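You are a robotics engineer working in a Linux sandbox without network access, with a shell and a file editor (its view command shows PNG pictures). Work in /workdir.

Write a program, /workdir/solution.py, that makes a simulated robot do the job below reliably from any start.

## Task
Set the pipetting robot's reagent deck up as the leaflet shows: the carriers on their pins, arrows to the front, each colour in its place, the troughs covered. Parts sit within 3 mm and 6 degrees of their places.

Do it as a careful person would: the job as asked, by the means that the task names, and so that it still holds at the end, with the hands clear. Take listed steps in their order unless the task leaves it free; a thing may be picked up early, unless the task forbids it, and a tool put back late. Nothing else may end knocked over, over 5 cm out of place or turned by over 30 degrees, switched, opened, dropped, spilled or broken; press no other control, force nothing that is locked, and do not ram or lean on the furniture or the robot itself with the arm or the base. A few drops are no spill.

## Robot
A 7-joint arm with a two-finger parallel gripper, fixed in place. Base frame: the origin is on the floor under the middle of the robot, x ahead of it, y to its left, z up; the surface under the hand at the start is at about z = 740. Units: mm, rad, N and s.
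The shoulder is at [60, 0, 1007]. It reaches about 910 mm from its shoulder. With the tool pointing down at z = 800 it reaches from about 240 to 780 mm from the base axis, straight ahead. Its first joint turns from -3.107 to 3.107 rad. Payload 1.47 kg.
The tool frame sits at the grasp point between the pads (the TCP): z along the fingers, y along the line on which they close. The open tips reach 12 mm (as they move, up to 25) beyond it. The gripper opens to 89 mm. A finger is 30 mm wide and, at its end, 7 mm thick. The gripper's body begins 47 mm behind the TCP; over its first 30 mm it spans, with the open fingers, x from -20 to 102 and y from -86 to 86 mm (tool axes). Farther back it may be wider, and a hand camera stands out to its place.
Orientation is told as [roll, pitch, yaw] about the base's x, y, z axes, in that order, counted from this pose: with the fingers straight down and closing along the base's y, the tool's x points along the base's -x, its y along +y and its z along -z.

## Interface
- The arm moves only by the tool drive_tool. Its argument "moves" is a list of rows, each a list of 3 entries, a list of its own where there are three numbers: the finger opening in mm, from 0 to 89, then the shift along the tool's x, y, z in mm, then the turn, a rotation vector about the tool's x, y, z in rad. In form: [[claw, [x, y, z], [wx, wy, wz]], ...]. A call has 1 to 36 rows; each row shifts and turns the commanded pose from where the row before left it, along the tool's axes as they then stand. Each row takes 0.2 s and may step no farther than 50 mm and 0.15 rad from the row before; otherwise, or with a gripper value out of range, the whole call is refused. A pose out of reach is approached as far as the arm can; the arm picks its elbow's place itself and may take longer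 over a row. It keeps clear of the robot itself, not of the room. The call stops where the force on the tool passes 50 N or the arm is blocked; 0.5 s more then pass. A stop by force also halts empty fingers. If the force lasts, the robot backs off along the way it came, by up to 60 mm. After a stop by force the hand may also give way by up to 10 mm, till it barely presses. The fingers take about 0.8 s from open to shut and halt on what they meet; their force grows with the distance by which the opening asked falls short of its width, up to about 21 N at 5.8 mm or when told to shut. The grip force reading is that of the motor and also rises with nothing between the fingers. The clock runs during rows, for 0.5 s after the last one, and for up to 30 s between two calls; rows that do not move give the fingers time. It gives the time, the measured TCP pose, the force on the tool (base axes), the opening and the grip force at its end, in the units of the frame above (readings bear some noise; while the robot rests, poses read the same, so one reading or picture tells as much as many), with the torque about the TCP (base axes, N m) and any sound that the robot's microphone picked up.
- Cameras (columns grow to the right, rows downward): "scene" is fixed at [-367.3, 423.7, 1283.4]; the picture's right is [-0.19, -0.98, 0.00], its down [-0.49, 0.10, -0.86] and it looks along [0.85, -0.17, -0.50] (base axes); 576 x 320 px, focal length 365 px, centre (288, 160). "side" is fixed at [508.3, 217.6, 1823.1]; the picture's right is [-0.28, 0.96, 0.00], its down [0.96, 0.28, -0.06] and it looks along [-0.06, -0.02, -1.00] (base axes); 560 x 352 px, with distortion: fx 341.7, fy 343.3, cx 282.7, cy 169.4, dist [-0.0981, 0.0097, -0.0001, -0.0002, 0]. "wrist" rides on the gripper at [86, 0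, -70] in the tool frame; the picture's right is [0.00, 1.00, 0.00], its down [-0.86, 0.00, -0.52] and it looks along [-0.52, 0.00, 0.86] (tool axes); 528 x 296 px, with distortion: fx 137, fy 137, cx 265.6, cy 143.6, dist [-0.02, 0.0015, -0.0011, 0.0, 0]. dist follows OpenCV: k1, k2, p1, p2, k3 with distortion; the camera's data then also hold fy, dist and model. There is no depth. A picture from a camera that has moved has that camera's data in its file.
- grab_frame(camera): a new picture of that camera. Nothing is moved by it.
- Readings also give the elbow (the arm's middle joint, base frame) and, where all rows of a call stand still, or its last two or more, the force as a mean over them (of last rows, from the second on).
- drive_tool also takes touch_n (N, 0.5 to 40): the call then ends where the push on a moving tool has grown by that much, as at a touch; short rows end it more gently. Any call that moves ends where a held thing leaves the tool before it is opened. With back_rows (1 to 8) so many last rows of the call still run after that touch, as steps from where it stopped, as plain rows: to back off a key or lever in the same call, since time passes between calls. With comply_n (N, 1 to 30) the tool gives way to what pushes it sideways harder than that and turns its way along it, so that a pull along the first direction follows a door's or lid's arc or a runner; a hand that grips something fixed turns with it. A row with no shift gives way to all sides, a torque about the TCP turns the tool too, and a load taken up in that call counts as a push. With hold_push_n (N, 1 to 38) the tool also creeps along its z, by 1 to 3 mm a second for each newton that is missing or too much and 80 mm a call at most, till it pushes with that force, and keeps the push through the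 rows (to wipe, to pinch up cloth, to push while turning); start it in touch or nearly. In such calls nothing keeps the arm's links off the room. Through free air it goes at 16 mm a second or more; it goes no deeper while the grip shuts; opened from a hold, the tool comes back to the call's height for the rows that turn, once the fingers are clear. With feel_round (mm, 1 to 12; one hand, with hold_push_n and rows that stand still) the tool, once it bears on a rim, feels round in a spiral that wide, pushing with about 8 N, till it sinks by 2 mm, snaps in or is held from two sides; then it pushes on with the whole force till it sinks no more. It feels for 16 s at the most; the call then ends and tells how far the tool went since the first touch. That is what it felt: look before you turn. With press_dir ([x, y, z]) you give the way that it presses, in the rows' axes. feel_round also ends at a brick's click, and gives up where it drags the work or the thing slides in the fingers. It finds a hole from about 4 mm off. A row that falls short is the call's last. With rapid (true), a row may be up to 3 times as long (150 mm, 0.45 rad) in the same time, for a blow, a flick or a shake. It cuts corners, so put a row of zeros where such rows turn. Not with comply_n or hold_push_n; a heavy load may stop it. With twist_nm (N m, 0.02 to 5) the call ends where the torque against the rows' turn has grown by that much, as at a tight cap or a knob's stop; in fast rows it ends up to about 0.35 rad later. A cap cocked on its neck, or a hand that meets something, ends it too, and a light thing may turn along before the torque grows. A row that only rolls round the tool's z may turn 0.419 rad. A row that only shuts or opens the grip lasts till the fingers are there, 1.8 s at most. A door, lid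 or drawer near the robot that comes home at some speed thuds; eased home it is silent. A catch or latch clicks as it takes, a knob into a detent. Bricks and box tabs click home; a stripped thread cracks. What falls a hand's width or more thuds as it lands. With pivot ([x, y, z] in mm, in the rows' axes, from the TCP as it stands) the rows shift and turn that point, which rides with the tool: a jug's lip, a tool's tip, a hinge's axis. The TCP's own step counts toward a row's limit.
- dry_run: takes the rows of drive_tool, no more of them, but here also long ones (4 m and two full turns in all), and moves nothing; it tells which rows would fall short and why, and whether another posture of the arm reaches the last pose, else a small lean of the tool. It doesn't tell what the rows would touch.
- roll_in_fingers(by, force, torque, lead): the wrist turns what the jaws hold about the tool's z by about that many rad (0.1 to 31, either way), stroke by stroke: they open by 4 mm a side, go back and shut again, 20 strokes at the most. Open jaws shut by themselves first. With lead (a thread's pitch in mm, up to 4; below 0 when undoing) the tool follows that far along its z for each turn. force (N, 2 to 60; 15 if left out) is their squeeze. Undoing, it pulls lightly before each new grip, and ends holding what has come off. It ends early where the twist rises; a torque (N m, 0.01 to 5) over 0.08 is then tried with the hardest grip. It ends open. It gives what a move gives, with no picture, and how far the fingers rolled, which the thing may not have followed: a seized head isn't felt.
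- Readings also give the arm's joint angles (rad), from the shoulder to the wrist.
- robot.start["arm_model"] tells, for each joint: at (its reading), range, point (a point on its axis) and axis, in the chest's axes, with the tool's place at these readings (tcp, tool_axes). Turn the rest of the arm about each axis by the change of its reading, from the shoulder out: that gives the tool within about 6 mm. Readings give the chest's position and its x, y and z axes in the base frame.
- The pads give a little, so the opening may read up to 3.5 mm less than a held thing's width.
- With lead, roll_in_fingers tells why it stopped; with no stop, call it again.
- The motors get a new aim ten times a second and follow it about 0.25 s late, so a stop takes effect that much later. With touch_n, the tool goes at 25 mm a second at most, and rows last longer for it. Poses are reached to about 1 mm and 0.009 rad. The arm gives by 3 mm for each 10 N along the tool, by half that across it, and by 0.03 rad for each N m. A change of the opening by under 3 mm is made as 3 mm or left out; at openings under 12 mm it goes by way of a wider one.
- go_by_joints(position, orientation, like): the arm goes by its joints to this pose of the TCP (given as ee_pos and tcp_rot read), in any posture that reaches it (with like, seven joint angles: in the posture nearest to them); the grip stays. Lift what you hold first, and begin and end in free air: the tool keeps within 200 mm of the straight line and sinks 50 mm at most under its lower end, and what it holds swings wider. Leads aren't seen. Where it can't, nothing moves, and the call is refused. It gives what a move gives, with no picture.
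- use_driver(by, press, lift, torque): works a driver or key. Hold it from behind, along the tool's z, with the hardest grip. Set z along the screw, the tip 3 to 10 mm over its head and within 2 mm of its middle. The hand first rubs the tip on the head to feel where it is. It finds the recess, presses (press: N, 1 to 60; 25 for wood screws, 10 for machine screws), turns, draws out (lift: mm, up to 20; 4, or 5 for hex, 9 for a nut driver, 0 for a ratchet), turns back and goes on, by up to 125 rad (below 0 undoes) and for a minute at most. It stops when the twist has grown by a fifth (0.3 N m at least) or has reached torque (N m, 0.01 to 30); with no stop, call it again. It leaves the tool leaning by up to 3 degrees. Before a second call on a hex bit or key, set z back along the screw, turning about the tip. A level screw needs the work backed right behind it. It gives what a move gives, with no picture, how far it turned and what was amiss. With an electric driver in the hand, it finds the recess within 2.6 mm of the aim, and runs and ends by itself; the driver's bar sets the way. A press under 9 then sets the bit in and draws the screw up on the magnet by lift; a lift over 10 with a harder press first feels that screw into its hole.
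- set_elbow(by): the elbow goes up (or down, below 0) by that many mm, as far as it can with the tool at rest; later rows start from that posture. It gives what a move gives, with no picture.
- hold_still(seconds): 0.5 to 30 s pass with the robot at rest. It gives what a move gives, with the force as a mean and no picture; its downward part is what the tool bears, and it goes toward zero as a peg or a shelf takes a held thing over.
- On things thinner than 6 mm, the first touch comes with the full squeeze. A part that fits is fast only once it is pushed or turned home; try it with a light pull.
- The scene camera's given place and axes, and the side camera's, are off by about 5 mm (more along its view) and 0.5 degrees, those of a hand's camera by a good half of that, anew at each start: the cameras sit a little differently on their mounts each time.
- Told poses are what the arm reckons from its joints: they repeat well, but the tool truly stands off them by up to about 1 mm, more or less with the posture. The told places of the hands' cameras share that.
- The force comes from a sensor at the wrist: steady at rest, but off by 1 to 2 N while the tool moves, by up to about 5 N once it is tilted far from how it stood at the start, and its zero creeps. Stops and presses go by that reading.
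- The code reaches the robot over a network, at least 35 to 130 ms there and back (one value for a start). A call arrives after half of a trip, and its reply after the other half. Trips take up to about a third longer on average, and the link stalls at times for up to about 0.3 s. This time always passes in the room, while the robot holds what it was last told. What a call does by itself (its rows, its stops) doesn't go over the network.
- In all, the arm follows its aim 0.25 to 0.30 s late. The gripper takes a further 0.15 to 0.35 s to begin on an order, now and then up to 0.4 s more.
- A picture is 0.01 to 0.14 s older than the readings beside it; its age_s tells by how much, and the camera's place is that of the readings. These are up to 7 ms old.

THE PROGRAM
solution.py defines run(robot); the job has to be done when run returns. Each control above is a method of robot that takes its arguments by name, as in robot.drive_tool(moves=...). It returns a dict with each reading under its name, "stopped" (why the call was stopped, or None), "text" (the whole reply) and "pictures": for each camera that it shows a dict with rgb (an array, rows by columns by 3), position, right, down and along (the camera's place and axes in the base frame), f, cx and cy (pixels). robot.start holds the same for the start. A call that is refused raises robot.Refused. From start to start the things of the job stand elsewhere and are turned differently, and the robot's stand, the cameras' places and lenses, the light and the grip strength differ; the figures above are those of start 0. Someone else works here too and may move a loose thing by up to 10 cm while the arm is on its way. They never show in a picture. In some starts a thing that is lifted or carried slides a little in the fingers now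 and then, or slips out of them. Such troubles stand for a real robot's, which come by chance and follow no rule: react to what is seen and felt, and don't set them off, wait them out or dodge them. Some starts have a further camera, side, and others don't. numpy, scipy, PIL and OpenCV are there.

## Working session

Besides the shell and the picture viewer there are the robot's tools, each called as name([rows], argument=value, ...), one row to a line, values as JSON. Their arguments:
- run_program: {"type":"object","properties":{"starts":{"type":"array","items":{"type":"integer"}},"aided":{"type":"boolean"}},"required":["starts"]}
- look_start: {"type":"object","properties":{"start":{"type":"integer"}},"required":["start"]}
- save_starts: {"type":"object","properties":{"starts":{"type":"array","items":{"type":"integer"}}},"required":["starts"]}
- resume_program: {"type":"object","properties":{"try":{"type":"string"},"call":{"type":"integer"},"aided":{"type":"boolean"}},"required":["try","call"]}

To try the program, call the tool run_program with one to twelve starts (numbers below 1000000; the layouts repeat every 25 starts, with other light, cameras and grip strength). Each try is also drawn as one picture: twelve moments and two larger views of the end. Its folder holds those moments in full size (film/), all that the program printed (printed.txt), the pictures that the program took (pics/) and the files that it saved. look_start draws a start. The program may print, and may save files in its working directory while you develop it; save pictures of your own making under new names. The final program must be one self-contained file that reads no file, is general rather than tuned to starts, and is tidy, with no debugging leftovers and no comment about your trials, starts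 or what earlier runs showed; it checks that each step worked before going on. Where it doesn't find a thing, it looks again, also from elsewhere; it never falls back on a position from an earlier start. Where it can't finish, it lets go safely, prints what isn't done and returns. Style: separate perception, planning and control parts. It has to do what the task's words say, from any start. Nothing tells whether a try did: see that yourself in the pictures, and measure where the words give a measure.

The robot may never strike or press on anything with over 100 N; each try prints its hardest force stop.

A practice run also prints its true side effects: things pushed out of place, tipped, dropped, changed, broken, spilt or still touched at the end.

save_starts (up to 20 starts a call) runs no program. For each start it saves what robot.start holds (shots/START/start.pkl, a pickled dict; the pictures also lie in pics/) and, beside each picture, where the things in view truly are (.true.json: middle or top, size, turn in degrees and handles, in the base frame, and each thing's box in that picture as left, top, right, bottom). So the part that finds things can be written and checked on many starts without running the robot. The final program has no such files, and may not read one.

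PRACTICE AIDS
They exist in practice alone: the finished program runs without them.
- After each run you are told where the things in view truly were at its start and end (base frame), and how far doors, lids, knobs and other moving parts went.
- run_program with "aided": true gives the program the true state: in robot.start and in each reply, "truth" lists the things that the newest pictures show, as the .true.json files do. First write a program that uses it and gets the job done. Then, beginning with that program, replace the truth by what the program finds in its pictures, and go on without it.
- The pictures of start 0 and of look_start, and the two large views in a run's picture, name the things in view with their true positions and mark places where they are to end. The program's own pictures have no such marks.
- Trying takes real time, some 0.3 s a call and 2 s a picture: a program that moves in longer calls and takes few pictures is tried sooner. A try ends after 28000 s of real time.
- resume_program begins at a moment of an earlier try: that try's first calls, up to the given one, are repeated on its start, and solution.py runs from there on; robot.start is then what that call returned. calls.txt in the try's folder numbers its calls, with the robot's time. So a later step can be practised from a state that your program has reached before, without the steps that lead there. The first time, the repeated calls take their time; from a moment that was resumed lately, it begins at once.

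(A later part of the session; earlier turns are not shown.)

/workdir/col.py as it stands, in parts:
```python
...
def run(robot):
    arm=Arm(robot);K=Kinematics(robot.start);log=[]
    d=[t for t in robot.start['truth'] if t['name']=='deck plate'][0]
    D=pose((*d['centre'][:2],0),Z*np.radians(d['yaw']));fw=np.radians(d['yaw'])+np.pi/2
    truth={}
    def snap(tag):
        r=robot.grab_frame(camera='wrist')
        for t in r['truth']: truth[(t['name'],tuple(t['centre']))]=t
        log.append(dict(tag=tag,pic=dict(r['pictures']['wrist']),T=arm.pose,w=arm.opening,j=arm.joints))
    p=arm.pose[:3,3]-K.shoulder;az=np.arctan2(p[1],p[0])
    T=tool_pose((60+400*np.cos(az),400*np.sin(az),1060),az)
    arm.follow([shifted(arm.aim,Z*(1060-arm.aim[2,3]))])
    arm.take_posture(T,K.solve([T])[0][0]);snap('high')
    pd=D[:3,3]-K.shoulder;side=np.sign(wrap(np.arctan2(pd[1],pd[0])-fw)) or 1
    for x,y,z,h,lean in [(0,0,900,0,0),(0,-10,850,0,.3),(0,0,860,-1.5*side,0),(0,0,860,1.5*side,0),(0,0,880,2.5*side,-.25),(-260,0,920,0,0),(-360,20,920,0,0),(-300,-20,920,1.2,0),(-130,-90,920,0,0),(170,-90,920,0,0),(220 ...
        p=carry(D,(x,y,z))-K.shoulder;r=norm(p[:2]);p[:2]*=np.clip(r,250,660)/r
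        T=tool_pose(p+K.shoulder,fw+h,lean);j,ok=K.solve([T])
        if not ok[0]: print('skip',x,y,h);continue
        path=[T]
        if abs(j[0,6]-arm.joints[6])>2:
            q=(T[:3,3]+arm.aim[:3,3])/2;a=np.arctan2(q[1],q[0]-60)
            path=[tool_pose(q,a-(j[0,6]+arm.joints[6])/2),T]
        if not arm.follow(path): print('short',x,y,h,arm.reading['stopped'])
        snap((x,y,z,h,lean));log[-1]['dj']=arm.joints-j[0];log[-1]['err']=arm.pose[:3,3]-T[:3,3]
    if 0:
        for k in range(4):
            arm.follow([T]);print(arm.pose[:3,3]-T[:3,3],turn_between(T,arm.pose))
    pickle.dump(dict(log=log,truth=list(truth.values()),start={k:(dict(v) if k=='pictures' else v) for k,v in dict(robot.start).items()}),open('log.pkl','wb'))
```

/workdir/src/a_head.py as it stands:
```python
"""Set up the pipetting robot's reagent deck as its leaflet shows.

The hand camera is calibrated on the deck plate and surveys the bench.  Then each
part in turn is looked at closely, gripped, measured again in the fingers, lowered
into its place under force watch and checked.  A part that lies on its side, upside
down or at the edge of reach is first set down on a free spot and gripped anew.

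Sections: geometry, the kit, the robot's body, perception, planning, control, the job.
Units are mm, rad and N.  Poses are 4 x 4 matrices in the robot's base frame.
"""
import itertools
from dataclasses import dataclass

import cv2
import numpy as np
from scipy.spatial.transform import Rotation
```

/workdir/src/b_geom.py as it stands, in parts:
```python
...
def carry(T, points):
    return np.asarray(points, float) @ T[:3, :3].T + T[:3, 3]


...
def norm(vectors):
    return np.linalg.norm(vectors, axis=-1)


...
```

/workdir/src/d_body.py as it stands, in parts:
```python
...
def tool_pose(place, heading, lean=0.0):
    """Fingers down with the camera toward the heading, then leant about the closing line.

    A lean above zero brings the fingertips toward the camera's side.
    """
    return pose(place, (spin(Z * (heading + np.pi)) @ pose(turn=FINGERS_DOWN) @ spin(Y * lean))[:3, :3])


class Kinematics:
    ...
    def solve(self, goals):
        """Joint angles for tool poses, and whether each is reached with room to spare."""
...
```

run_program(starts=[101,105,117], aided=true)

```text
start 101: the program ran to its end; ended at 48 s after 35 calls; force stops 0; side effects: none; picture: runs/007_start101/film.png
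truly, at the start (base frame, mm): deck plate middle [475.0, 380.0, 761.0], turned -90.0 degrees; trough carrier middle [458.0, 761.0, 758.0], turned 87.0 degrees; vial carrier middle [475.0, 667.0, 758.0], turned -90.0 degrees; tip carrier middle [475.0, 578.0, 758.0], turned -90.0 degrees; reagent trough middle [531.0, 192.0, 768.0], turned 167.0 degrees; trough lid middle [642.0, 0.0, 751.0], turned -168.0 degrees; reagent trough middle [544.0, 88.0, 768.0], turned -12.0 degrees; trough lid middle [417.0, 138.0, 759.0], turned -146.0 degrees; dye vial middle [336.0, 206.0, 777.0], turned -37.0 degrees; dye vial middle [297.0, 273.0, 769.0], turned -6.0 degrees; dye vial middle [455.0, -59.0, 749.0], turned 177.0 degrees; dye vial middle [314.0, 21.0, 769.0], turned 164.0 degrees; pipette tip rack middle [697.0, 98.0, 763.0], turned -17.0 degrees; used tip cup middle [304.0, 105.0, 767.0], turned -128.0 degrees; draining peg middle [409.0, -160.0, 793.0], turned -90.0 degrees; draining peg middle [361.0, -160.0, 793.0], turned -90.0 degrees
truly, at the end (base frame, mm): deck plate middle [475.0, 380.0, 761.0], turned -90.0 degrees; trough carrier middle [458.0, 761.0, 758.0], turned 87.0 degrees; vial carrier middle [475.0, 667.0, 758.0], turned -90.0 degrees; tip carrier middle [475.0, 578.0, 758.0], turned -90.0 degrees; reagent trough middle [531.0, 192.0, 768.0], turned 167.0 degrees; trough lid middle [642.0, 0.0, 751.0], turned -168.0 degrees; reagent trough middle [544.0, 88.0, 768.0], turned -12.0 degrees; trough lid middle [417.0, 138.0, 759.0], turned -146.0 degrees; dye vial middle [336.0, 206.0, 777.0], turned -37.0 degrees; dye vial middle [297.0, 273.0, 769.0], turned -6.0 degrees; dye vial middle [455.0, -59.0, 749.0], turned 177.0 degrees; dye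 vial middle [314.0, 21.0, 769.0], turned 164.0 degrees; pipette tip rack middle [697.0, 98.0, 763.0], turned -17.0 degrees; used tip cup middle [304.0, 105.0, 767.0], turned -128.0 degrees; draining peg middle [409.0, -160.0, 793.0], turned -90.0 degrees; draining peg middle [361.0, -160.0, 793.0], turned -90.0 degrees
[-0.5  0.5  0.2] [ 0.00041596  0.00445275 -0.00058865]
[ 0.1 -0.6  0.3] [ 0.00078157  0.00351982 -0.00258965]
[ 0.1 -0.5  0.3] [ 0.00077805  0.0035206  -0.00058965]
[-0.8  0.5 -0.9] [-0.00724918 -0.00067028 -0.00059965]

start 105: the program ran to its end; ended at 47 s after 35 calls; force stops 0; side effects: none; picture: runs/007_start105/film.png
truly, at the start (base frame, mm): deck plate middle [375.0, 380.0, 761.0], turned -90.0 degrees; trough carrier middle [375.0, 745.0, 758.0], turned -90.0 degrees; vial carrier middle [375.0, 667.0, 758.0], turned -90.0 degrees; tip carrier middle [375.0, 578.0, 758.0], turned -90.0 degrees; reagent trough middle [460.0, 203.0, 768.0], turned -84.0 degrees; trough lid middle [451.0, -26.0, 759.0], turned -104.0 degrees; reagent trough middle [445.0, 145.0, 768.0], turned -90.0 degrees; trough lid middle [315.0, 23.0, 759.0], turned 83.0 degrees; dye vial middle [358.0, 221.0, 777.0], turned 29.0 degrees; dye vial middle [212.0, 363.0, 769.0], turned 173.0 degrees; dye vial middle [389.0, 0.0, 777.0], turned 139.0 degrees; dye vial middle [195.0, 161.0, 769.0], turned 110.0 degrees; pipette tip rack middle [562.0, 93.0, 763.0], turned -139.0 degrees; used tip cup middle [340.0, 81.0, 775.0], turned -156.0 degrees; draining peg middle [309.0, -160.0, 793.0], turned -90.0 degrees; deck kit board middle [360.0, 380.0, 752.0], turned -90.0 degrees
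truly, at the end (base frame, mm): deck plate middle [375.0, 380.0, 761.0], turned -90.0 degrees; trough carrier middle [375.0, 745.0, 758.0], turned -90.0 degrees; vial carrier middle [375.0, 667.0, 758.0], turned -90.0 degrees; tip carrier middle [375.0, 578.0, 758.0], turned -90.0 degrees; reagent trough middle [460.0, 203.0, 768.0], turned -84.0 degrees; trough lid middle [451.0, -26.0, 759.0], turned -104.0 degrees; reagent trough middle [445.0, 145.0, 768.0], turned -90.0 degrees; trough lid middle [315.0, 23.0, 759.0], turned 83.0 degrees; dye vial middle [358.0, 221.0, 777.0], turned 29.0 degrees; dye vial middle [212.0, 363.0, 769.0], turned 173.0 degrees; dye vial middle [389.0, 0.0, 777.0], turned 139.0 degrees; dye vial middle [195.0, 161.0, 769.0], turned 110.0 degrees; pipette tip rack middle [562.0, 93.0, 763.0], turned -139.0 degrees; used tip cup middle [340.0, 81.0, 775.0], turned -156.0 degrees; draining peg middle [309.0, -160.0, 793.0], turned -90.0 degrees; draining peg middle [261.0, -160.0, 793.0], turned -90.0 degrees
[ 0.   0.  -0.1] [-0.00170437 -0.00388524  0.00241184]
[-0.3  0.2 -0.1] [0.00393473 0.00367666 0.00041235]
[-0.4  0.2 -0.2] [0.00300277 0.00331412 0.00041135]
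[-0.4  0.2 -0.1] [0.00300277 0.00331412 0.00041135]

start 117: the program ran to its end; ended at 47 s after 35 calls; force stops 0; side effects: none; picture: runs/007_start117/film.png
truly, at the start (base frame, mm): deck plate middle [421.0, 392.0, 761.0], turned -45.0 degrees; trough carrier middle [111.0, 710.0, 750.0], turned -52.0 degrees; vial carrier middle [243.0, 632.0, 758.0], turned 125.0 degrees; tip carrier middle [281.0, 532.0, 758.0], turned -45.0 degrees; reagent trough middle [594.0, 318.0, 768.0], turned -45.0 degrees; trough lid middle [724.0, 198.0, 759.0], turned -10.0 degrees; reagent trough middle [669.0, 245.0, 768.0], turned -19.0 degrees; trough lid middle [665.0, 115.0, 759.0], turned -177.0 degrees; dye vial middle [234.0, 331.0, 769.0], turned -155.0 degrees; dye vial middle [470.0, 222.0, 777.0], turned 176.0 degrees; dye vial middle [569.0, 206.0, 777.0], turned -99.0 degrees; dye vial middle [363.0, 226.0, 769.0], turned 136.0 degrees; pipette tip rack middle [811.0, 364.0, 763.0], turned 24.0 degrees; used tip cup middle [492.0, 80.0, 771.0], turned -119.0 degrees; draining peg middle [722.0, -70.0, 793.0], turned -45.0 degrees; draining peg middle [756.0, -36.0, 793.0], turned -45.0 degrees
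truly, at the end (base frame, mm): deck plate middle [421.0, 392.0, 761.0], turned -45.0 degrees; trough carrier middle [111.0, 710.0, 750.0], turned -52.0 degrees; vial carrier middle [243.0, 632.0, 758.0], turned 125.0 degrees; tip carrier middle [281.0, 532.0, 758.0], turned -45.0 degrees; reagent trough middle [594.0, 318.0, 768.0], turned -45.0 degrees; trough lid middle [724.0, 198.0, 759.0], turned -10.0 degrees; reagent trough middle [669.0, 245.0, 768.0], turned -19.0 degrees; trough lid middle [665.0, 115.0, 759.0], turned -177.0 degrees; dye vial middle [234.0, 331.0, 769.0], turned -155.0 degrees; dye vial middle [470.0, 222.0, 777.0], turned 176.0 degrees; dye vial middle [569.0, 206.0, 777.0], turned -99.0 degrees; dye vial middle [363.0, 226.0, 769.0], turned 136.0 degrees; pipette tip rack middle [811.0, 364.0, 763.0], turned 24.0 degrees; used tip cup middle [492.0, 80.0, 771.0], turned -119.0 degrees; draining peg middle [756.0, -36.0, 793.0], turned -45.0 degrees; draining peg middle [722.0, -70.0, 793.0], turned -45.0 degrees
[0.07049096 0.40310217 0.2       ] [ 0.00183176 -0.0008029   0.00300918]
[0.07049096 0.40310217 0.2       ] [ 0.00183176 -0.0008029   0.00300918]
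[0.07049096 0.40310217 0.2       ] [ 0.00183176 -0.0008029   0.00300918]
[0.07049096 0.40310217 0.2       ] [ 0.00183176 -0.0008029   0.00300918]
```

```bash
cd /workdir; for d in runs/*_start1{01,05,17}; do echo $d; cat $d/printed.txt; python3 -c "
import pickle,numpy as np
for l in pickle.load(open('$d/log.pkl','rb'))['log'][1:]: print(np.round(l['dj'][[2,6]],2),np.round(l['err'],1),end='; ')
"; done
```

```text
runs/007_start101
[-0.5  0.5  0.2] [ 0.00041596  0.00445275 -0.00058865]
[ 0.1 -0.6  0.3] [ 0.00078157  0.00351982 -0.00258965]
[ 0.1 -0.5  0.3] [ 0.00077805  0.0035206  -0.00058965]
[-0.8  0.5 -0.9] [-0.00724918 -0.00067028 -0.00059965]
[0.33 0.1 ] [-0.7  0.1 -1.3]; [0.22 0.07] [-0.2  0.   0.3]; [0.09 0.03] [-0.6 -0.4  0.1]; [0.6  0.22] [ 0.1 -0.4  0.2]; [0.68 0.2 ] [-0.2  0.3  0.5]; [0.31 0.1 ] [ 0.1 -0.5  1.3]; [0.31 0.1 ] [-0.3  0.3 -0.7]; [0.5  0.17] [ 0.6  0.3 -0.4]; [0.35 0.12] [0.1 0.  0. ]; [ 0.19 -0.04] [-0.3 -0.6  0.2]; [0.09 0.  ] [0.3 0.3 0.2]; [-0.05  0.02] [ 0.3  0.7 -0.2]; [-0.1  -0.02] [ 0.2 -0.5  0.1]; [-0.14  0.  ] [0.2 1.  0.4]; runs/007_start105
[ 0.   0.  -0.1] [-0.00170437 -0.00388524  0.00241184]
[-0.3  0.2 -0.1] [0.00393473 0.00367666 0.00041235]
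[-0.4  0.2 -0.2] [0.00300277 0.00331412 0.00041135]
[-0.4  0.2 -0.1] [0.00300277 0.00331412 0.00041135]
[0.32 0.04] [-0.3  0.8 -0.1]; [0.27 0.03] [ 1.3 -0.3  0. ]; [0.19 0.04] [ 0.4 -0.5  0.3]; [0.52 0.11] [ 0.8 -0.7  0.4]; [0.6  0.11] [ 0.2 -0.5  0.8]; [0.26 0.09] [ 0.   0.2 -0.3]; [0.26 0.08] [ 0.5 -0.2  0.1]; [0.46 0.15] [ 0.3 -0.1  0.1]; [0.31 0.08] [ 0.2 -0.1 -0.9]; [ 0.09 -0.05] [ 0.4 -0.9  0.5]; [-0.06  0.03] [-0.4  0.   0.1]; [-0.21  0.15] [-0.1  0.7  0.2]; [-0.37 -0.01] [ 0.2 -0.6  0.1]; [-0.21  0.08] [ 0.1  0.  -0.1]; runs/007_start117
[0.07049096 0.40310217 0.2       ] [ 0.00183176 -0.0008029   0.00300918]
[0.07049096 0.40310217 0.2       ] [ 0.00183176 -0.0008029   0.00300918]
[0.07049096 0.40310217 0.2       ] [ 0.00183176 -0.0008029   0.00300918]
[0.07049096 0.40310217 0.2       ] [ 0.00183176 -0.0008029   0.00300918]
[0.4  0.09] [-2.2  0.1 -0.9]; [0.36 0.13] [ 1.1 -0.6  0.3]; [0.17 0.06] [0.5 0.2 0.1]; [0.61 0.2 ] [0.3 0.  0.5]; [0.73 0.17] [ 0.7 -0.3  0.3]; [0.46 0.14] [ 0.3  0.5 -0.2]; [0.44 0.15] [-0.  -0.7  0. ]; [0.67 0.23] [ 0.4 -0.3  0.4]; [0.53 0.02] [0.2 0.3 0.4]; [0.2  0.01] [-0.5 -0.2  0.6]; [0.19 0.06] [ 0.2  0.5 -1. ]; [0.12 0.04] [ 0.2 -0.5  0. ]; [0.14 0.05] [-0.6  0.5  0.5]; [-0.07 -0.03] [0.5 0.3 0.2]; 
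```

```bash
cd /workdir; cat src/a_head.py src/b_geom.py src/d_body.py src/g_control.py col.py > solution.py; python3 -c "
import pickle,numpy as np,cv2
L=pickle.load(open('runs/007_start117/log.pkl','rb'))['log']
ims=[l['pic']['rgb'][:230,:,::-1] for l in L]
cv2.imwrite('v/g0.png',np.vstack([np.hstack(ims[i:i+3]) for i in range(0,15,3)]))
"
```

```text
(no output)
```

View /workdir/v/g0.png

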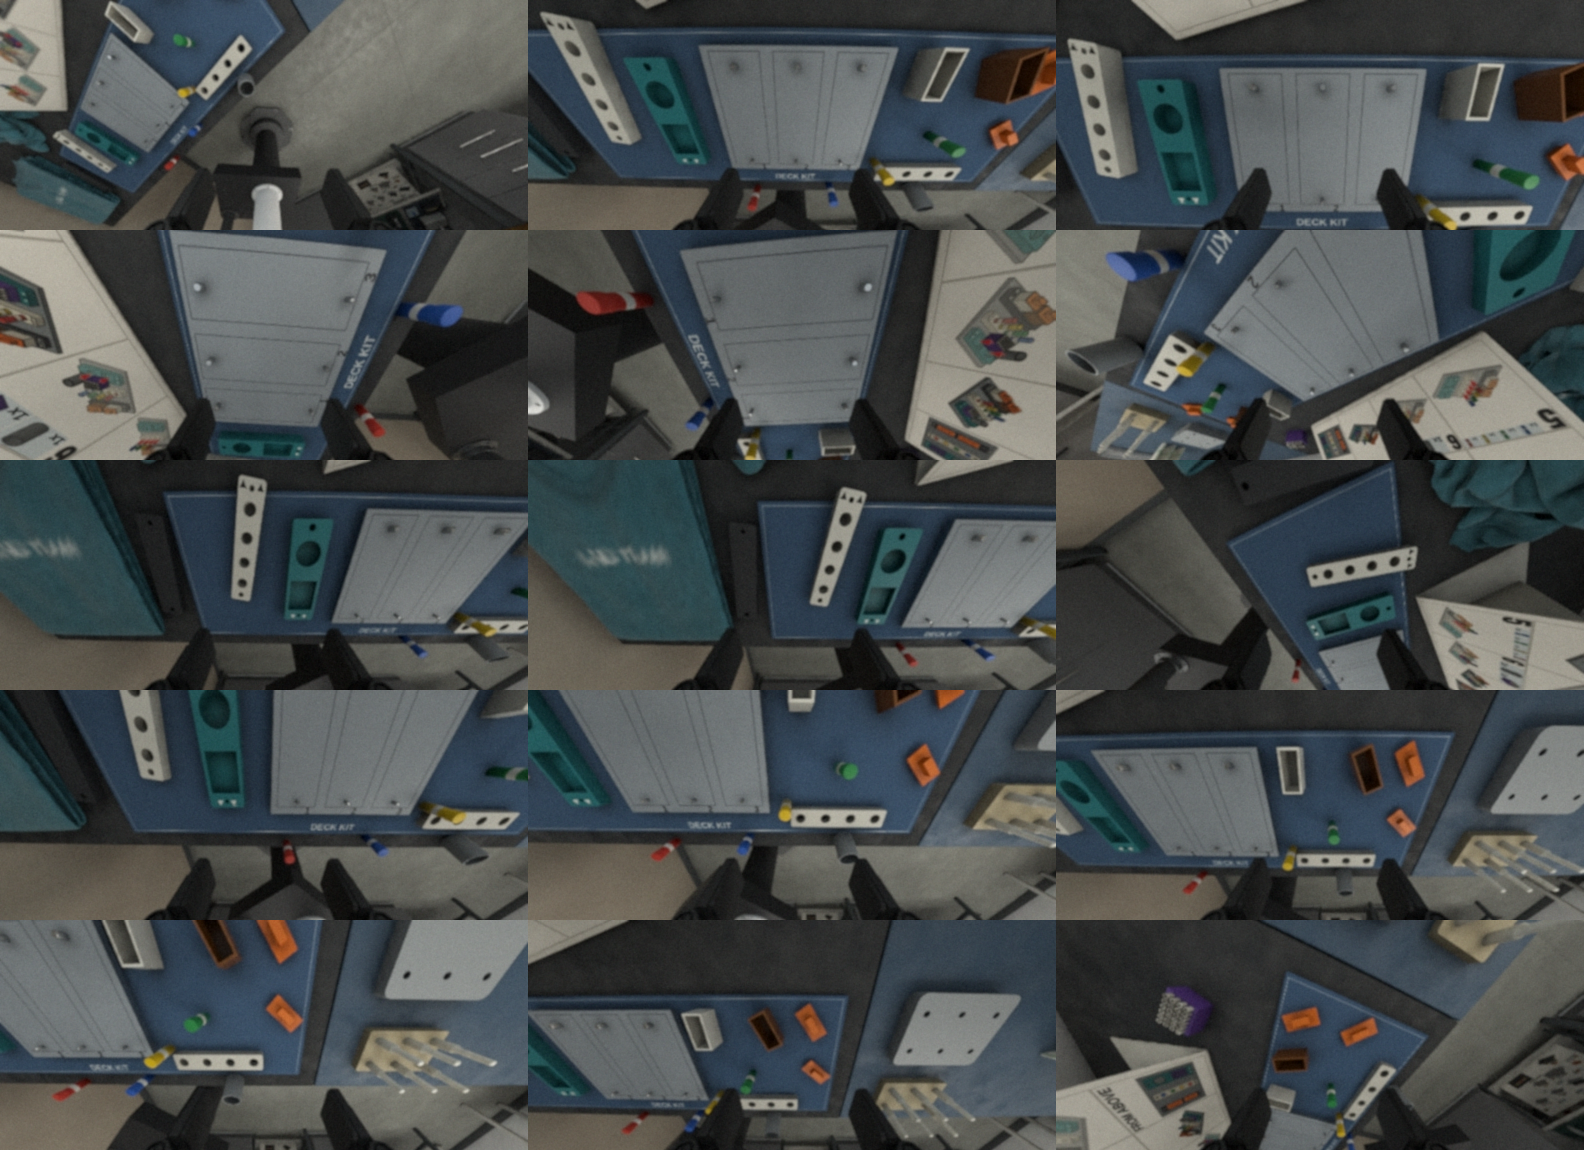

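```bash
cd /workdir; python3 - <<'E'
s=open('col.py').read()
a=s.index('(-260,0,920,0,0)');b=s.index(']:',a)
s=s[:a]+"(-260,0,920,0,0),(-380,30,920,0,.3),(-340,0,920,1.4,.2),(-130,-90,920,0,0),(150,-100,920,0,0),(220,10,920,0,.15),(340,-90,920,0,0),(350,130,930,0,.35),(350,60,920,-1.4,.2)"+s[b:]
s=s.replace("""        p=carry(D,(x,y,z))-K.shoulder;r=norm(p[:2]);p[:2]*=np.clip(r,250,660)/r
        T=tool_pose(p+K.shoulder,fw+h,lean);j,ok=K.solve([T])
""","""        p=carry(D,(x,y,z))-K.shoulder;r=norm(p[:2])
        for rm in range(760,560,-20):
            q=p.copy();q[:2]*=np.clip(r,250,rm)/r
            T=tool_pose(q+K.shoulder,fw+h,lean);j,ok=K.solve([T])
            if ok[0] and j[0,3]>.9:break
""")
open('col.py','w').write(s)
E
cat src/a_head.py src/b_geom.py src/d_body.py src/g_control.py col.py > solution.py
```

```text
(no output)
```

run_program(starts=[100,102,104,106,107,109,111,112,115,116,121,123], aided=true)

```text
start 100: the program ran to its end; ended at 42 s after 31 calls; force stops 0; side effects: none; picture: runs/008_start100/film.png
truly, at the start (base frame, mm): deck plate middle [421.0, 251.0, 761.0], turned -45.0 degrees; trough carrier middle [163.0, 509.0, 758.0], turned -45.0 degrees; vial carrier middle [236.0, 438.0, 758.0], turned -45.0 degrees; tip carrier middle [281.0, 391.0, 758.0], turned -45.0 degrees; reagent trough middle [583.0, 169.0, 768.0], turned -135.0 degrees; trough lid middle [643.0, -76.0, 759.0], turned 128.0 degrees; reagent trough middle [636.0, 134.0, 768.0], turned -45.0 degrees; trough lid middle [520.0, 95.0, 759.0], turned 40.0 degrees; dye vial middle [695.0, -22.0, 777.0], turned -32.0 degrees; dye vial middle [772.0, 217.0, 769.0], turned -48.0 degrees; dye vial middle [364.0, 110.0, 777.0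], turned 63.0 degrees; dye vial middle [774.0, 13.0, 769.0], turned 172.0 degrees; pipette tip rack middle [733.0, 57.0, 771.0], turned 120.0 degrees; used tip cup middle [780.0, 130.0, 767.0], turned -152.0 degrees; deck kit board middle [410.0, 240.0, 752.0], turned -45.0 degrees; deck leaflet middle [638.0, 428.0, 873.0], turned -44.0 degrees
truly, at the end (base frame, mm): deck plate middle [421.0, 251.0, 761.0], turned -45.0 degrees; trough carrier middle [163.0, 509.0, 758.0], turned -45.0 degrees; vial carrier middle [236.0, 438.0, 758.0], turned -45.0 degrees; tip carrier middle [281.0, 391.0, 758.0], turned -45.0 degrees; reagent trough middle [583.0, 169.0, 768.0], turned -135.0 degrees; trough lid middle [643.0, -76.0, 759.0], turned 128.0 degrees; reagent trough middle [636.0, 134.0, 768.0], turned -45.0 degrees; trough lid middle [520.0, 95.0, 759.0], turned 40.0 degrees; dye vial middle [695.0, -22.0, 777.0], turned -32.0 degrees; dye vial middle [772.0, 217.0, 769.0], turned -48.0 degrees; dye vial middle [364.0, 110.0, 777.0], turned 63.0 degrees; dye vial middle [774.0, 13.0, 769.0], turned 172.0 degrees; pipette tip rack middle [733.0, 57.0, 771.0], turned 120.0 degrees; used tip cup middle [780.0, 130.0, 767.0], turned -152.0 degrees; draining peg middle [756.0, -177.0, 793.0], turned -45.0 degrees; draining peg middle [722.0, -211.0, 793.0], turned -45.0 degrees

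start 102: the program ran to its end; ended at 43 s after 31 calls; force stops 0; side effects: none; picture: runs/008_start102/film.png
truly, at the start (base frame, mm): deck plate middle [421.0, 322.0, 761.0], turned -45.0 degrees; trough carrier middle [180.0, 631.0, 758.0], turned -56.0 degrees; vial carrier middle [226.0, 523.0, 758.0], turned -31.0 degrees; tip carrier middle [281.0, 462.0, 758.0], turned -45.0 degrees; reagent trough middle [598.0, 268.0, 768.0], turned -69.0 degrees; trough lid middle [528.0, 182.0, 759.0], turned -45.0 degrees; reagent trough middle [636.0, 205.0, 768.0], turned -45.0 degrees; trough lid middle [590.0, 146.0, 759.0], turned -112.0 degrees; dye vial middle [540.0, 101.0, 777.0], turned 95.0 degrees; dye vial middle [370.0, 146.0, 769.0], turned 76.0 degrees; dye vial middle [705.0, 40.0, 777.0], turned 53.0 degrees; dye vial middle [532.0, 6.0, 777.0], turned 138.0 degrees; pipette tip rack middle [758.0, 183.0, 768.0], turned 1.0 degrees; used tip cup middle [692.0, 134.0, 775.0], turned -58.0 degrees; deck kit board middle [410.0, 311.0, 752.0], turned -45.0 degrees; deck leaflet middle [648.0, 499.0, 873.0], turned -47.0 degrees
truly, at the end (base frame, mm): deck plate middle [421.0, 322.0, 761.0], turned -45.0 degrees; trough carrier middle [180.0, 631.0, 758.0], turned -56.0 degrees; vial carrier middle [226.0, 523.0, 758.0], turned -31.0 degrees; tip carrier middle [281.0, 462.0, 758.0], turned -45.0 degrees; reagent trough middle [598.0, 268.0, 768.0], turned -69.0 degrees; trough lid middle [528.0, 182.0, 759.0], turned -45.0 degrees; reagent trough middle [636.0, 205.0, 768.0], turned -45.0 degrees; trough lid middle [590.0, 146.0, 759.0], turned -112.0 degrees; dye vial middle [540.0, 101.0, 777.0], turned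 95.0 degrees; dye vial middle [370.0, 146.0, 769.0], turned 76.0 degrees; dye vial middle [705.0, 40.0, 777.0], turned 53.0 degrees; dye vial middle [532.0, 6.0, 777.0], turned 138.0 degrees; pipette tip rack middle [758.0, 183.0, 768.0], turned 1.0 degrees; used tip cup middle [692.0, 134.0, 775.0], turned -58.0 degrees; draining peg middle [756.0, -107.0, 793.0], turned -45.0 degrees; draining peg middle [722.0, -141.0, 793.0], turned -45.0 degrees

start 104: the program ran to its end; ended at 45 s after 31 calls; force stops 0; side effects: none; picture: runs/008_start104/film.png
truly, at the start (base frame, mm): deck plate middle [456.0, 286.0, 761.0], turned -45.0 degrees; trough carrier middle [189.0, 558.0, 758.0], turned 122.0 degrees; vial carrier middle [253.0, 489.0, 758.0], turned -45.0 degrees; tip carrier middle [316.0, 426.0, 758.0], turned -45.0 degrees; reagent trough middle [634.0, 233.0, 768.0], turned 142.0 degrees; trough lid middle [655.0, 71.0, 759.0], turned -42.0 degrees; reagent trough middle [672.0, 170.0, 768.0], turned -45.0 degrees; trough lid middle [529.0, -18.0, 757.0], turned 142.0 degrees; dye vial middle [814.0, 268.0, 769.0], turned -113.0 degrees; dye vial middle [640.0, 118.0, 777.0], turned 7.0 degrees; dye vial middle [397.0, 100.0, 769.0], turned 70.0 degrees; dye vial middle [742.0, 220.0, 769.0], turned -158.0 degrees; pipette tip rack middle [735.0, 106.0, 771.0], turned -45.0 degrees; used tip cup middle [638.0, -85.0, 775.0], turned 65.0 degrees; deck kit board middle [445.0, 276.0, 752.0], turned -45.0 degrees; deck leaflet middle [639.0, 467.0, 873.0], turned -47.0 degrees
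truly, at the end (base frame, mm): deck plate middle [456.0, 286.0, 761.0], turned -45.0 degrees; trough carrier middle [189.0, 558.0, 758.0], turned 122.0 degrees; vial carrier middle [253.0, 489.0, 758.0], turned -45.0 degrees; tip carrier middle [316.0, 426.0, 758.0], turned -45.0 degrees; reagent trough middle [634.0, 233.0, 768.0], turned 142.0 degrees; trough lid middle [655.0, 71.0, 759.0], turned -42.0 degrees; reagent trough middle [672.0, 170.0, 768.0], turned -45.0 degrees; trough lid middle [529.0, -18.0, 757.0], turned 142.0 degrees; dye vial middle [814.0, 268.0, 769.0], turned -113.0 degrees; dye vial middle [640.0, 118.0, 777.0], turned 7.0 degrees; dye vial middle [397.0, 100.0, 769.0], turned 70.0 degrees; dye vial middle [742.0, 220.0, 769.0], turned -158.0 degrees; pipette tip rack middle [735.0, 106.0, 771.0], turned -45.0 degrees; used tip cup middle [638.0, -85.0, 775.0], turned 65.0 degrees; draining peg middle [791.0, -142.0, 793.0], turned -45.0 degrees; draining peg middle [757.0, -176.0, 793.0], turned -45.0 degrees

start 106: the program ran to its end; ended at 43 s after 31 calls; force stops 0; side effects: none; picture: runs/008_start106/film.png
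truly, at the start (base frame, mm): deck plate middle [425.0, 330.0, 761.0], turned -90.0 degrees; trough carrier middle [425.0, 695.0, 758.0], turned -90.0 degrees; vial carrier middle [425.0, 617.0, 758.0], turned -90.0 degrees; tip carrier middle [459.0, 542.0, 758.0], turned 98.0 degrees; reagent trough middle [495.0, 155.0, 768.0], turned -90.0 degrees; trough lid middle [469.0, -78.0, 759.0], turned -130.0 degrees; reagent trough middle [500.0, 43.0, 768.0], turned 3.0 degrees; trough lid middle [263.0, 156.0, 752.0], turned 180.0 degrees; dye vial middle [296.0, -26.0, 777.0], turned -56.0 degrees; dye vial middle [553.0, 116.0, 769.0], turned -109.0 degrees; dye vial middle [344.0, -47.0, 777.0], turned 152.0 degrees; dye vial middle [251.0, -63.0, 769.0], turned -61.0 degrees; pipette tip rack middle [703.0, 45.0, 763.0], turned -83.0 degrees; used tip cup middle [359.0, 137.0, 775.0], turned -24.0 degrees; deck kit board middle [410.0, 330.0, 752.0], turned -90.0 degrees
truly, at the end (base frame, mm): deck plate middle [425.0, 330.0, 761.0], turned -90.0 degrees; trough carrier middle [425.0, 695.0, 758.0], turned -90.0 degrees; vial carrier middle [425.0, 617.0, 758.0], turned -90.0 degrees; tip carrier middle [459.0, 542.0, 758.0], turned 98.0 degrees; reagent trough middle [495.0, 155.0, 768.0], turned -90.0 degrees; trough lid middle [469.0, -78.0, 759.0], turned -130.0 degrees; reagent trough middle [500.0, 43.0, 768.0], turned 3.0 degrees; trough lid middle [263.0, 156.0, 752.0], turned 180.0 degrees; dye vial middle [296.0, -26.0, 777.0], turned -56.0 degrees; dye vial middle [553.0, 116.0, 769.0], turned -109.0 degrees; dye vial middle [344.0, -47.0, 777.0], turned 152.0 degrees; dye vial middle [251.0, -63.0, 769.0], turned -61.0 degrees; pipette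 tip rack middle [703.0, 45.0, 763.0], turned -83.0 degrees; used tip cup middle [359.0, 137.0, 775.0], turned -24.0 degrees; draining peg middle [359.0, -210.0, 793.0], turned -90.0 degrees; draining peg middle [311.0, -210.0, 793.0], turned -90.0 degrees

start 107: the program ran to its end; ended at 44 s after 31 calls; force stops 0; side effects: none; picture: runs/008_start107/film.png
truly, at the start (base frame, mm): deck plate middle [425.0, -70.0, 761.0], turned -90.0 degrees; trough carrier middle [425.0, 295.0, 758.0], turned -90.0 degrees; vial carrier middle [425.0, 217.0, 758.0], turned -90.0 degrees; tip carrier middle [425.0, 128.0, 758.0], turned -90.0 degrees; reagent trough middle [495.0, -245.0, 768.0], turned -90.0 degrees; trough lid middle [280.0, -180.0, 759.0], turned 20.0 degrees; reagent trough middle [506.0, -313.0, 768.0], turned 158.0 degrees; trough lid middle [659.0, -370.0, 751.0], turned 51.0 degrees; dye vial middle [430.0, -326.0, 777.0], turned -28.0 degrees; dye vial middle [430.0, -489.0, 769.0], turned -115.0 degrees; dye vial middle [252.0, -293.0, 769.0], turned 145.0 degrees; dye vial middle [534.0, -372.0, 777.0], turned -98.0 degrees; pipette tip rack middle [501.0, -494.0, 768.0], turned 66.0 degrees; used tip cup middle [372.0, -474.0, 775.0], turned 6.0 degrees; draining peg middle [311.0, -610.0, 793.0], turned -90.0 degrees; draining peg middle [359.0, -610.0, 793.0], turned -90.0 degrees
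truly, at the end (base frame, mm): deck plate middle [425.0, -70.0, 761.0], turned -90.0 degrees; trough carrier middle [425.0, 295.0, 758.0], turned -90.0 degrees; vial carrier middle [425.0, 217.0, 758.0], turned -90.0 degrees; tip carrier middle [425.0, 128.0, 758.0], turned -90.0 degrees; reagent trough middle [495.0, -245.0, 768.0], turned -90.0 degrees; trough lid middle [280.0, -180.0, 759.0], turned 20.0 degrees; reagent trough middle [506.0, -313.0, 768.0], turned 158.0 degrees; trough lid middle [659.0, -370.0, 751.0], turned 51.0 degrees; dye vial middle [430.0, -326.0, 777.0], turned -28.0 degrees; dye vial middle [430.0, -489.0, 769.0], turned -115.0 degrees; dye vial middle [252.0, -293.0, 769.0], turned 145.0 degrees; dye vial middle [534.0, -372.0, 777.0], turned -98.0 degrees; pipette tip rack middle [501.0, -494.0, 768.0], turned 66.0 degrees; used tip cup middle [372.0, -474.0, 775.0], turned 6.0 degrees; draining peg middle [359.0, -610.0, 793.0], turned -90.0 degrees; draining peg middle [311.0, -610.0, 793.0], turned -90.0 degrees

start 109: the program ran to its end; ended at 44 s after 31 calls; force stops 0; side effects: none; picture: runs/008_start109/film.png
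truly, at the start (base frame, mm): deck plate middle [491.0, 251.0, 761.0], turned -45.0 degrees; trough carrier middle [248.0, 532.0, 758.0], turned -52.0 degrees; vial carrier middle [289.0, 454.0, 758.0], turned -45.0 degrees; tip carrier middle [368.0, 425.0, 758.0], turned -53.0 degrees; reagent trough middle [665.0, 177.0, 768.0], turned -45.0 degrees; trough lid middle [496.0, 16.0, 755.0], turned 53.0 degrees; reagent trough middle [707.0, 134.0, 768.0], turned -45.0 degrees; trough lid middle [664.0, -5.0, 759.0], turned 55.0 degrees; dye vial middle [706.0, -110.0, 777.0], turned 67.0 degrees; dye vial middle [801.0, 152.0, 769.0], turned -171.0 degrees; dye vial middle [646.0, -97.0, 777.0], turned 9.0 degrees; dye vial middle [557.0, -25.0, 777.0], turned -140.0 degrees; pipette tip rack middle [759.0, 98.0, 771.0], turned -108.0 degrees; used tip cup middle [793.0, 6.0, 775.0], turned -116.0 degrees; deck kit board middle [481.0, 240.0, 752.0], turned -45.0 degrees
truly, at the end (base frame, mm): deck plate middle [491.0, 251.0, 761.0], turned -45.0 degrees; trough carrier middle [248.0, 532.0, 758.0], turned -52.0 degrees; vial carrier middle [289.0, 454.0, 758.0], turned -45.0 degrees; tip carrier middle [368.0, 425.0, 758.0], turned -53.0 degrees; reagent trough middle [665.0, 177.0, 768.0], turned -45.0 degrees; trough lid middle [496.0, 16.0, 755.0], turned 53.0 degrees; reagent trough middle [707.0, 134.0, 768.0], turned -45.0 degrees; trough lid middle [664.0, -5.0, 759.0], turned 55.0 degrees; dye vial middle [706.0, -110.0, 777.0], turned 67.0 degrees; dye vial middle [801.0, 152.0, 769.0], turned -171.0 degrees; dye vial middle [646.0, -97.0, 777.0], turned 9.0 degrees; dye vial middle [557.0, -25.0, 777.0], turned -140.0 degrees; pipette tip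 rack middle [759.0, 98.0, 771.0], turned -108.0 degrees; used tip cup middle [793.0, 6.0, 775.0], turned -116.0 degrees; draining peg middle [827.0, -177.0, 793.0], turned -45.0 degrees; draining peg middle [793.0, -211.0, 793.0], turned -45.0 degrees

start 111: the program ran to its end; ended at 45 s after 31 calls; force stops 0; side effects: none; picture: runs/008_start111/film.png
truly, at the start (base frame, mm): deck plate middle [456.0, 286.0, 761.0], turned -45.0 degrees; trough carrier middle [198.0, 544.0, 758.0], turned -45.0 degrees; vial carrier middle [253.0, 489.0, 758.0], turned -45.0 degrees; tip carrier middle [353.0, 424.0, 758.0], turned -42.0 degrees; reagent trough middle [629.0, 212.0, 768.0], turned -45.0 degrees; trough lid middle [556.0, 103.0, 759.0], turned 147.0 degrees; reagent trough middle [672.0, 170.0, 768.0], turned -45.0 degrees; trough lid middle [621.0, 76.0, 759.0], turned -42.0 degrees; dye vial middle [388.0, 173.0, 777.0], turned 175.0 degrees; dye vial middle [689.0, -8.0, 777.0], turned 5.0 degrees; dye vial middle [874.0, 173.0, 769.0], turned -40.0 degrees; dye vial middle [754.0, 93.0, 777.0], turned -110.0 degrees; pipette tip rack middle [624.0, -74.0, 771.0], turned -15.0 degrees; used tip cup middle [538.0, -36.0, 770.0], turned 123.0 degrees; deck kit board middle [445.0, 276.0, 752.0], turned -45.0 degrees
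truly, at the end (base frame, mm): deck plate middle [456.0, 286.0, 761.0], turned -45.0 degrees; trough carrier middle [198.0, 544.0, 758.0], turned -45.0 degrees; vial carrier middle [253.0, 489.0, 758.0], turned -45.0 degrees; tip carrier middle [353.0, 424.0, 758.0], turned -42.0 degrees; reagent trough middle [629.0, 212.0, 768.0], turned -45.0 degrees; trough lid middle [556.0, 103.0, 759.0], turned 147.0 degrees; reagent trough middle [672.0, 170.0, 768.0], turned -45.0 degrees; trough lid middle [621.0, 76.0, 759.0], turned -42.0 degrees; dye vial middle [388.0, 173.0, 777.0], turned 175.0 degrees; dye vial middle [689.0, -8.0, 777.0], turned 5.0 degrees; dye vial middle [874.0, 173.0, 769.0], turned -40.0 degrees; dye vial middle [754.0, 93.0, 777.0], turned -110.0 degrees; pipette tip rack middle [624.0, -74.0, 771.0], turned -15.0 degrees; used tip cup middle [538.0, -36.0, 770.0], turned 123.0 degrees; draining peg middle [791.0, -142.0, 793.0], turned -45.0 degrees; draining peg middle [757.0, -176.0, 793.0], turned -45.0 degrees

start 112: the program ran to its end; ended at 44 s after 31 calls; force stops 0; side effects: none; picture: runs/008_start112/film.png
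truly, at the start (base frame, mm): deck plate middle [491.0, 322.0, 761.0], turned -45.0 degrees; trough carrier middle [230.0, 613.0, 758.0], turned 129.0 degrees; vial carrier middle [289.0, 525.0, 758.0], turned -45.0 degrees; tip carrier middle [351.0, 462.0, 758.0], turned -45.0 degrees; reagent trough middle [665.0, 247.0, 768.0], turned -45.0 degrees; trough lid middle [384.0, 208.0, 758.0], turned 135.0 degrees; reagent trough middle [723.0, 189.0, 768.0], turned 114.0 degrees; trough lid middle [703.0, 79.0, 759.0], turned -166.0 degrees; dye vial middle [844.0, 110.0, 777.0], turned -28.0 degrees; dye vial middle [489.0, 122.0, 777.0], turned -166.0 degrees; dye vial middle [795.0, 59.0, 777.0], turned 43.0 degrees; dye vial middle [614.0, -54.0, 769.0], turned 113.0 degrees; pipette tip rack middle [831.0, 186.0, 768.0], turned -6.0 degrees; used tip cup middle [756.0, -21.0, 771.0], turned -10.0 degrees; deck kit board middle [481.0, 311.0, 752.0], turned -45.0 degrees
truly, at the end (base frame, mm): deck plate middle [491.0, 322.0, 761.0], turned -45.0 degrees; trough carrier middle [230.0, 613.0, 758.0], turned 129.0 degrees; vial carrier middle [289.0, 525.0, 758.0], turned -45.0 degrees; tip carrier middle [351.0, 462.0, 758.0], turned -45.0 degrees; reagent trough middle [665.0, 247.0, 768.0], turned -45.0 degrees; trough lid middle [384.0, 208.0, 758.0], turned 135.0 degrees; reagent trough middle [723.0, 189.0, 768.0], turned 114.0 degrees; trough lid middle [703.0, 79.0, 759.0], turned -166.0 degrees; dye vial middle [844.0, 110.0, 777.0], turned -28.0 degrees; dye vial middle [489.0, 122.0, 777.0], turned -166.0 degrees; dye vial middle [795.0, 59.0, 777.0], turned 43.0 degrees; dye vial middle [614.0, -54.0, 769.0], turned 113.0 degrees; pipette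 tip rack middle [831.0, 186.0, 768.0], turned -6.0 degrees; used tip cup middle [756.0, -21.0, 771.0], turned -10.0 degrees; draining peg middle [827.0, -107.0, 793.0], turned -45.0 degrees; draining peg middle [793.0, -141.0, 793.0], turned -45.0 degrees

start 115: the program ran to its end; ended at 43 s after 31 calls; force stops 0; side effects: none; picture: runs/008_start115/film.png
truly, at the start (base frame, mm): deck plate middle [456.0, 216.0, 761.0], turned -45.0 degrees; trough carrier middle [212.0, 529.0, 758.0], turned 144.0 degrees; vial carrier middle [253.0, 419.0, 758.0], turned -45.0 degrees; tip carrier middle [316.0, 356.0, 758.0], turned -45.0 degrees; reagent trough middle [629.0, 141.0, 768.0], turned -45.0 degrees; trough lid middle [784.0, -22.0, 759.0], turned 15.0 degrees; reagent trough middle [734.0, 59.0, 768.0], turned 32.0 degrees; trough lid middle [791.0, 114.0, 751.0], turned 57.0 degrees; dye vial middle [782.0, 201.0, 769.0], turned -44.0 degrees; dye vial middle [735.0, 173.0, 769.0], turned -101.0 degrees; dye vial middle [380.0, 99.0, 777.0], turned 154.0 degrees; dye vial middle [532.0, -111.0, 769.0], turned -154.0 degrees; pipette tip rack middle [732.0, -83.0, 771.0], turned -112.0 degrees; used tip cup middle [615.0, -38.0, 775.0], turned -111.0 degrees; deck kit board middle [445.0, 205.0, 752.0], turned -45.0 degrees; deck leaflet middle [639.0, 430.0, 873.0], turned -51.0 degrees
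truly, at the end (base frame, mm): deck plate middle [456.0, 216.0, 761.0], turned -45.0 degrees; trough carrier middle [212.0, 529.0, 758.0], turned 144.0 degrees; vial carrier middle [253.0, 419.0, 758.0], turned -45.0 degrees; tip carrier middle [316.0, 356.0, 758.0], turned -45.0 degrees; reagent trough middle [629.0, 141.0, 768.0], turned -45.0 degrees; trough lid middle [784.0, -22.0, 759.0], turned 15.0 degrees; reagent trough middle [734.0, 59.0, 768.0], turned 32.0 degrees; trough lid middle [791.0, 114.0, 751.0], turned 57.0 degrees; dye vial middle [782.0, 201.0, 769.0], turned -44.0 degrees; dye vial middle [735.0, 173.0, 769.0], turned -101.0 degrees; dye vial middle [380.0, 99.0, 777.0], turned 154.0 degrees; dye vial middle [532.0, -111.0, 769.0], turned -154.0 degrees; pipette tip rack middle [732.0, -83.0, 771.0], turned -112.0 degrees; used tip cup middle [615.0, -38.0, 775.0], turned -111.0 degrees; draining peg middle [791.0, -213.0, 793.0], turned -45.0 degrees; draining peg middle [757.0, -247.0, 793.0], turned -45.0 degrees

start 116: the program ran to its end; ended at 45 s after 31 calls; force stops 0; side effects: none; picture: runs/008_start116/film.png
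truly, at the start (base frame, mm): deck plate middle [491.0, 251.0, 761.0], turned -45.0 degrees; trough carrier middle [233.0, 509.0, 758.0], turned -45.0 degrees; vial carrier middle [289.0, 454.0, 758.0], turned -45.0 degrees; tip carrier middle [351.0, 391.0, 758.0], turned -45.0 degrees; reagent trough middle [665.0, 177.0, 768.0], turned -45.0 degrees; trough lid middle [658.0, 46.0, 759.0], turned -176.0 degrees; reagent trough middle [707.0, 134.0, 768.0], turned -45.0 degrees; trough lid middle [724.0, -110.0, 757.0], turned -88.0 degrees; dye vial middle [433.0, 63.0, 769.0], turned -134.0 degrees; dye vial middle [885.0, 115.0, 769.0], turned -79.0 degrees; dye vial middle [626.0, -93.0, 777.0], turned -2.0 degrees; dye vial middle [675.0, -30.0, 777.0], turned -30.0 degrees; pipette tip rack middle [764.0, -53.0, 771.0], turned 48.0 degrees; used tip cup middle [855.0, 7.0, 771.0], turned -117.0 degrees; deck kit board middle [481.0, 240.0, 752.0], turned -45.0 degrees
truly, at the end (base frame, mm): deck plate middle [491.0, 251.0, 761.0], turned -45.0 degrees; trough carrier middle [233.0, 509.0, 758.0], turned -45.0 degrees; vial carrier middle [289.0, 454.0, 758.0], turned -45.0 degrees; tip carrier middle [351.0, 391.0, 758.0], turned -45.0 degrees; reagent trough middle [665.0, 177.0, 768.0], turned -45.0 degrees; trough lid middle [658.0, 46.0, 759.0], turned -176.0 degrees; reagent trough middle [707.0, 134.0, 768.0], turned -45.0 degrees; trough lid middle [724.0, -110.0, 757.0], turned -88.0 degrees; dye vial middle [433.0, 63.0, 769.0], turned -134.0 degrees; dye vial middle [885.0, 115.0, 769.0], turned -79.0 degrees; dye vial middle [626.0, -93.0, 777.0], turned -2.0 degrees; dye vial middle [675.0, -30.0, 777.0], turned -30.0 degrees; pipette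 tip rack middle [764.0, -53.0, 771.0], turned 48.0 degrees; used tip cup middle [855.0, 7.0, 771.0], turned -117.0 degrees; draining peg middle [827.0, -177.0, 793.0], turned -45.0 degrees; draining peg middle [793.0, -211.0, 793.0], turned -45.0 degrees

start 121: the program ran to its end; ended at 44 s after 31 calls; force stops 0; side effects: none; picture: runs/008_start121/film.png
truly, at the start (base frame, mm): deck plate middle [425.0, -120.0, 761.0], turned -90.0 degrees; trough carrier middle [463.0, 272.0, 758.0], turned 116.0 degrees; vial carrier middle [425.0, 167.0, 758.0], turned -90.0 degrees; tip carrier middle [425.0, 78.0, 758.0], turned -90.0 degrees; reagent trough middle [495.0, -295.0, 768.0], turned -90.0 degrees; trough lid middle [370.0, -385.0, 759.0], turned 75.0 degrees; reagent trough middle [495.0, -355.0, 768.0], turned -90.0 degrees; trough lid middle [563.0, -420.0, 755.0], turned 160.0 degrees; dye vial middle [409.0, -337.0, 777.0], turned -115.0 degrees; dye vial middle [266.0, -478.0, 769.0], turned 29.0 degrees; dye vial middle [404.0, -559.0, 749.0], turned 180.0 degrees; dye vial middle [252.0, -239.0, 769.0], turned -162.0 degrees; pipette tip rack middle [516.0, -503.0, 771.0], turned -84.0 degrees; used tip cup middle [398.0, -481.0, 775.0], turned -165.0 degrees; deck kit board middle [410.0, -120.0, 752.0], turned -90.0 degrees; deck leaflet middle [697.0, -129.0, 873.0], turned -93.0 degrees
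truly, at the end (base frame, mm): deck plate middle [425.0, -120.0, 761.0], turned -90.0 degrees; trough carrier middle [463.0, 272.0, 758.0], turned 116.0 degrees; vial carrier middle [425.0, 167.0, 758.0], turned -90.0 degrees; tip carrier middle [425.0, 78.0, 758.0], turned -90.0 degrees; reagent trough middle [495.0, -295.0, 768.0], turned -90.0 degrees; trough lid middle [370.0, -385.0, 759.0], turned 75.0 degrees; reagent trough middle [495.0, -355.0, 768.0], turned -90.0 degrees; trough lid middle [563.0, -420.0, 755.0], turned 160.0 degrees; dye vial middle [409.0, -337.0, 777.0], turned -115.0 degrees; dye vial middle [266.0, -478.0, 769.0], turned 29.0 degrees; dye vial middle [404.0, -559.0, 749.0], turned 180.0 degrees; dye vial middle [252.0, -239.0, 769.0], turned -162.0 degrees; pipette tip rack middle [516.0, -503.0, 771.0], turned -84.0 degrees; used tip cup middle [398.0, -481.0, 775.0], turned -165.0 degrees; draining peg middle [359.0, -660.0, 793.0], turned -90.0 degrees; draining peg middle [311.0, -660.0, 793.0], turned -90.0 degrees

start 123: the program ran to its end; ended at 43 s after 31 calls; force stops 0; side effects: none; picture: runs/008_start123/film.png
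truly, at the start (base frame, mm): deck plate middle [425.0, 230.0, 761.0], turned -90.0 degrees; trough carrier middle [471.0, 636.0, 758.0], turned 92.0 degrees; vial carrier middle [425.0, 517.0, 758.0], turned -90.0 degrees; tip carrier middle [425.0, 428.0, 758.0], turned -90.0 degrees; reagent trough middle [490.0, 77.0, 768.0], turned 94.0 degrees; trough lid middle [377.0, -178.0, 759.0], turned -119.0 degrees; reagent trough middle [495.0, -5.0, 768.0], turned -90.0 degrees; trough lid middle [402.0, -5.0, 759.0], turned -90.0 degrees; dye vial middle [250.0, -52.0, 769.0], turned -34.0 degrees; dye vial middle [245.0, 336.0, 769.0], turned 93.0 degrees; dye vial middle [281.0, -173.0, 777.0], turned -110.0 degrees; dye vial middle [250.0, 132.0, 769.0], turned 34.0 degrees; pipette tip rack middle [686.0, -56.0, 763.0], turned 37.0 degrees; used tip cup middle [257.0, 69.0, 771.0], turned -35.0 degrees; deck kit board middle [410.0, 230.0, 752.0], turned -90.0 degrees; deck leaflet middle [691.0, 218.0, 873.0], turned -81.0 degrees
truly, at the end (base frame, mm): deck plate middle [425.0, 230.0, 761.0], turned -90.0 degrees; trough carrier middle [471.0, 636.0, 758.0], turned 92.0 degrees; vial carrier middle [425.0, 517.0, 758.0], turned -90.0 degrees; tip carrier middle [425.0, 428.0, 758.0], turned -90.0 degrees; reagent trough middle [490.0, 77.0, 768.0], turned 94.0 degrees; trough lid middle [377.0, -178.0, 759.0], turned -119.0 degrees; reagent trough middle [495.0, -5.0, 768.0], turned -90.0 degrees; trough lid middle [402.0, -5.0, 759.0], turned -90.0 degrees; dye vial middle [250.0, -52.0, 769.0], turned -34.0 degrees; dye vial middle [245.0, 336.0, 769.0], turned 93.0 degrees; dye vial middle [281.0, -173.0, 777.0], turned -110.0 degrees; dye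 vial middle [250.0, 132.0, 769.0], turned 34.0 degrees; pipette tip rack middle [686.0, -56.0, 763.0], turned 37.0 degrees; used tip cup middle [257.0, 69.0, 771.0], turned -35.0 degrees; draining peg middle [359.0, -310.0, 793.0], turned -90.0 degrees; draining peg middle [311.0, -310.0, 793.0], turned -90.0 degrees
```

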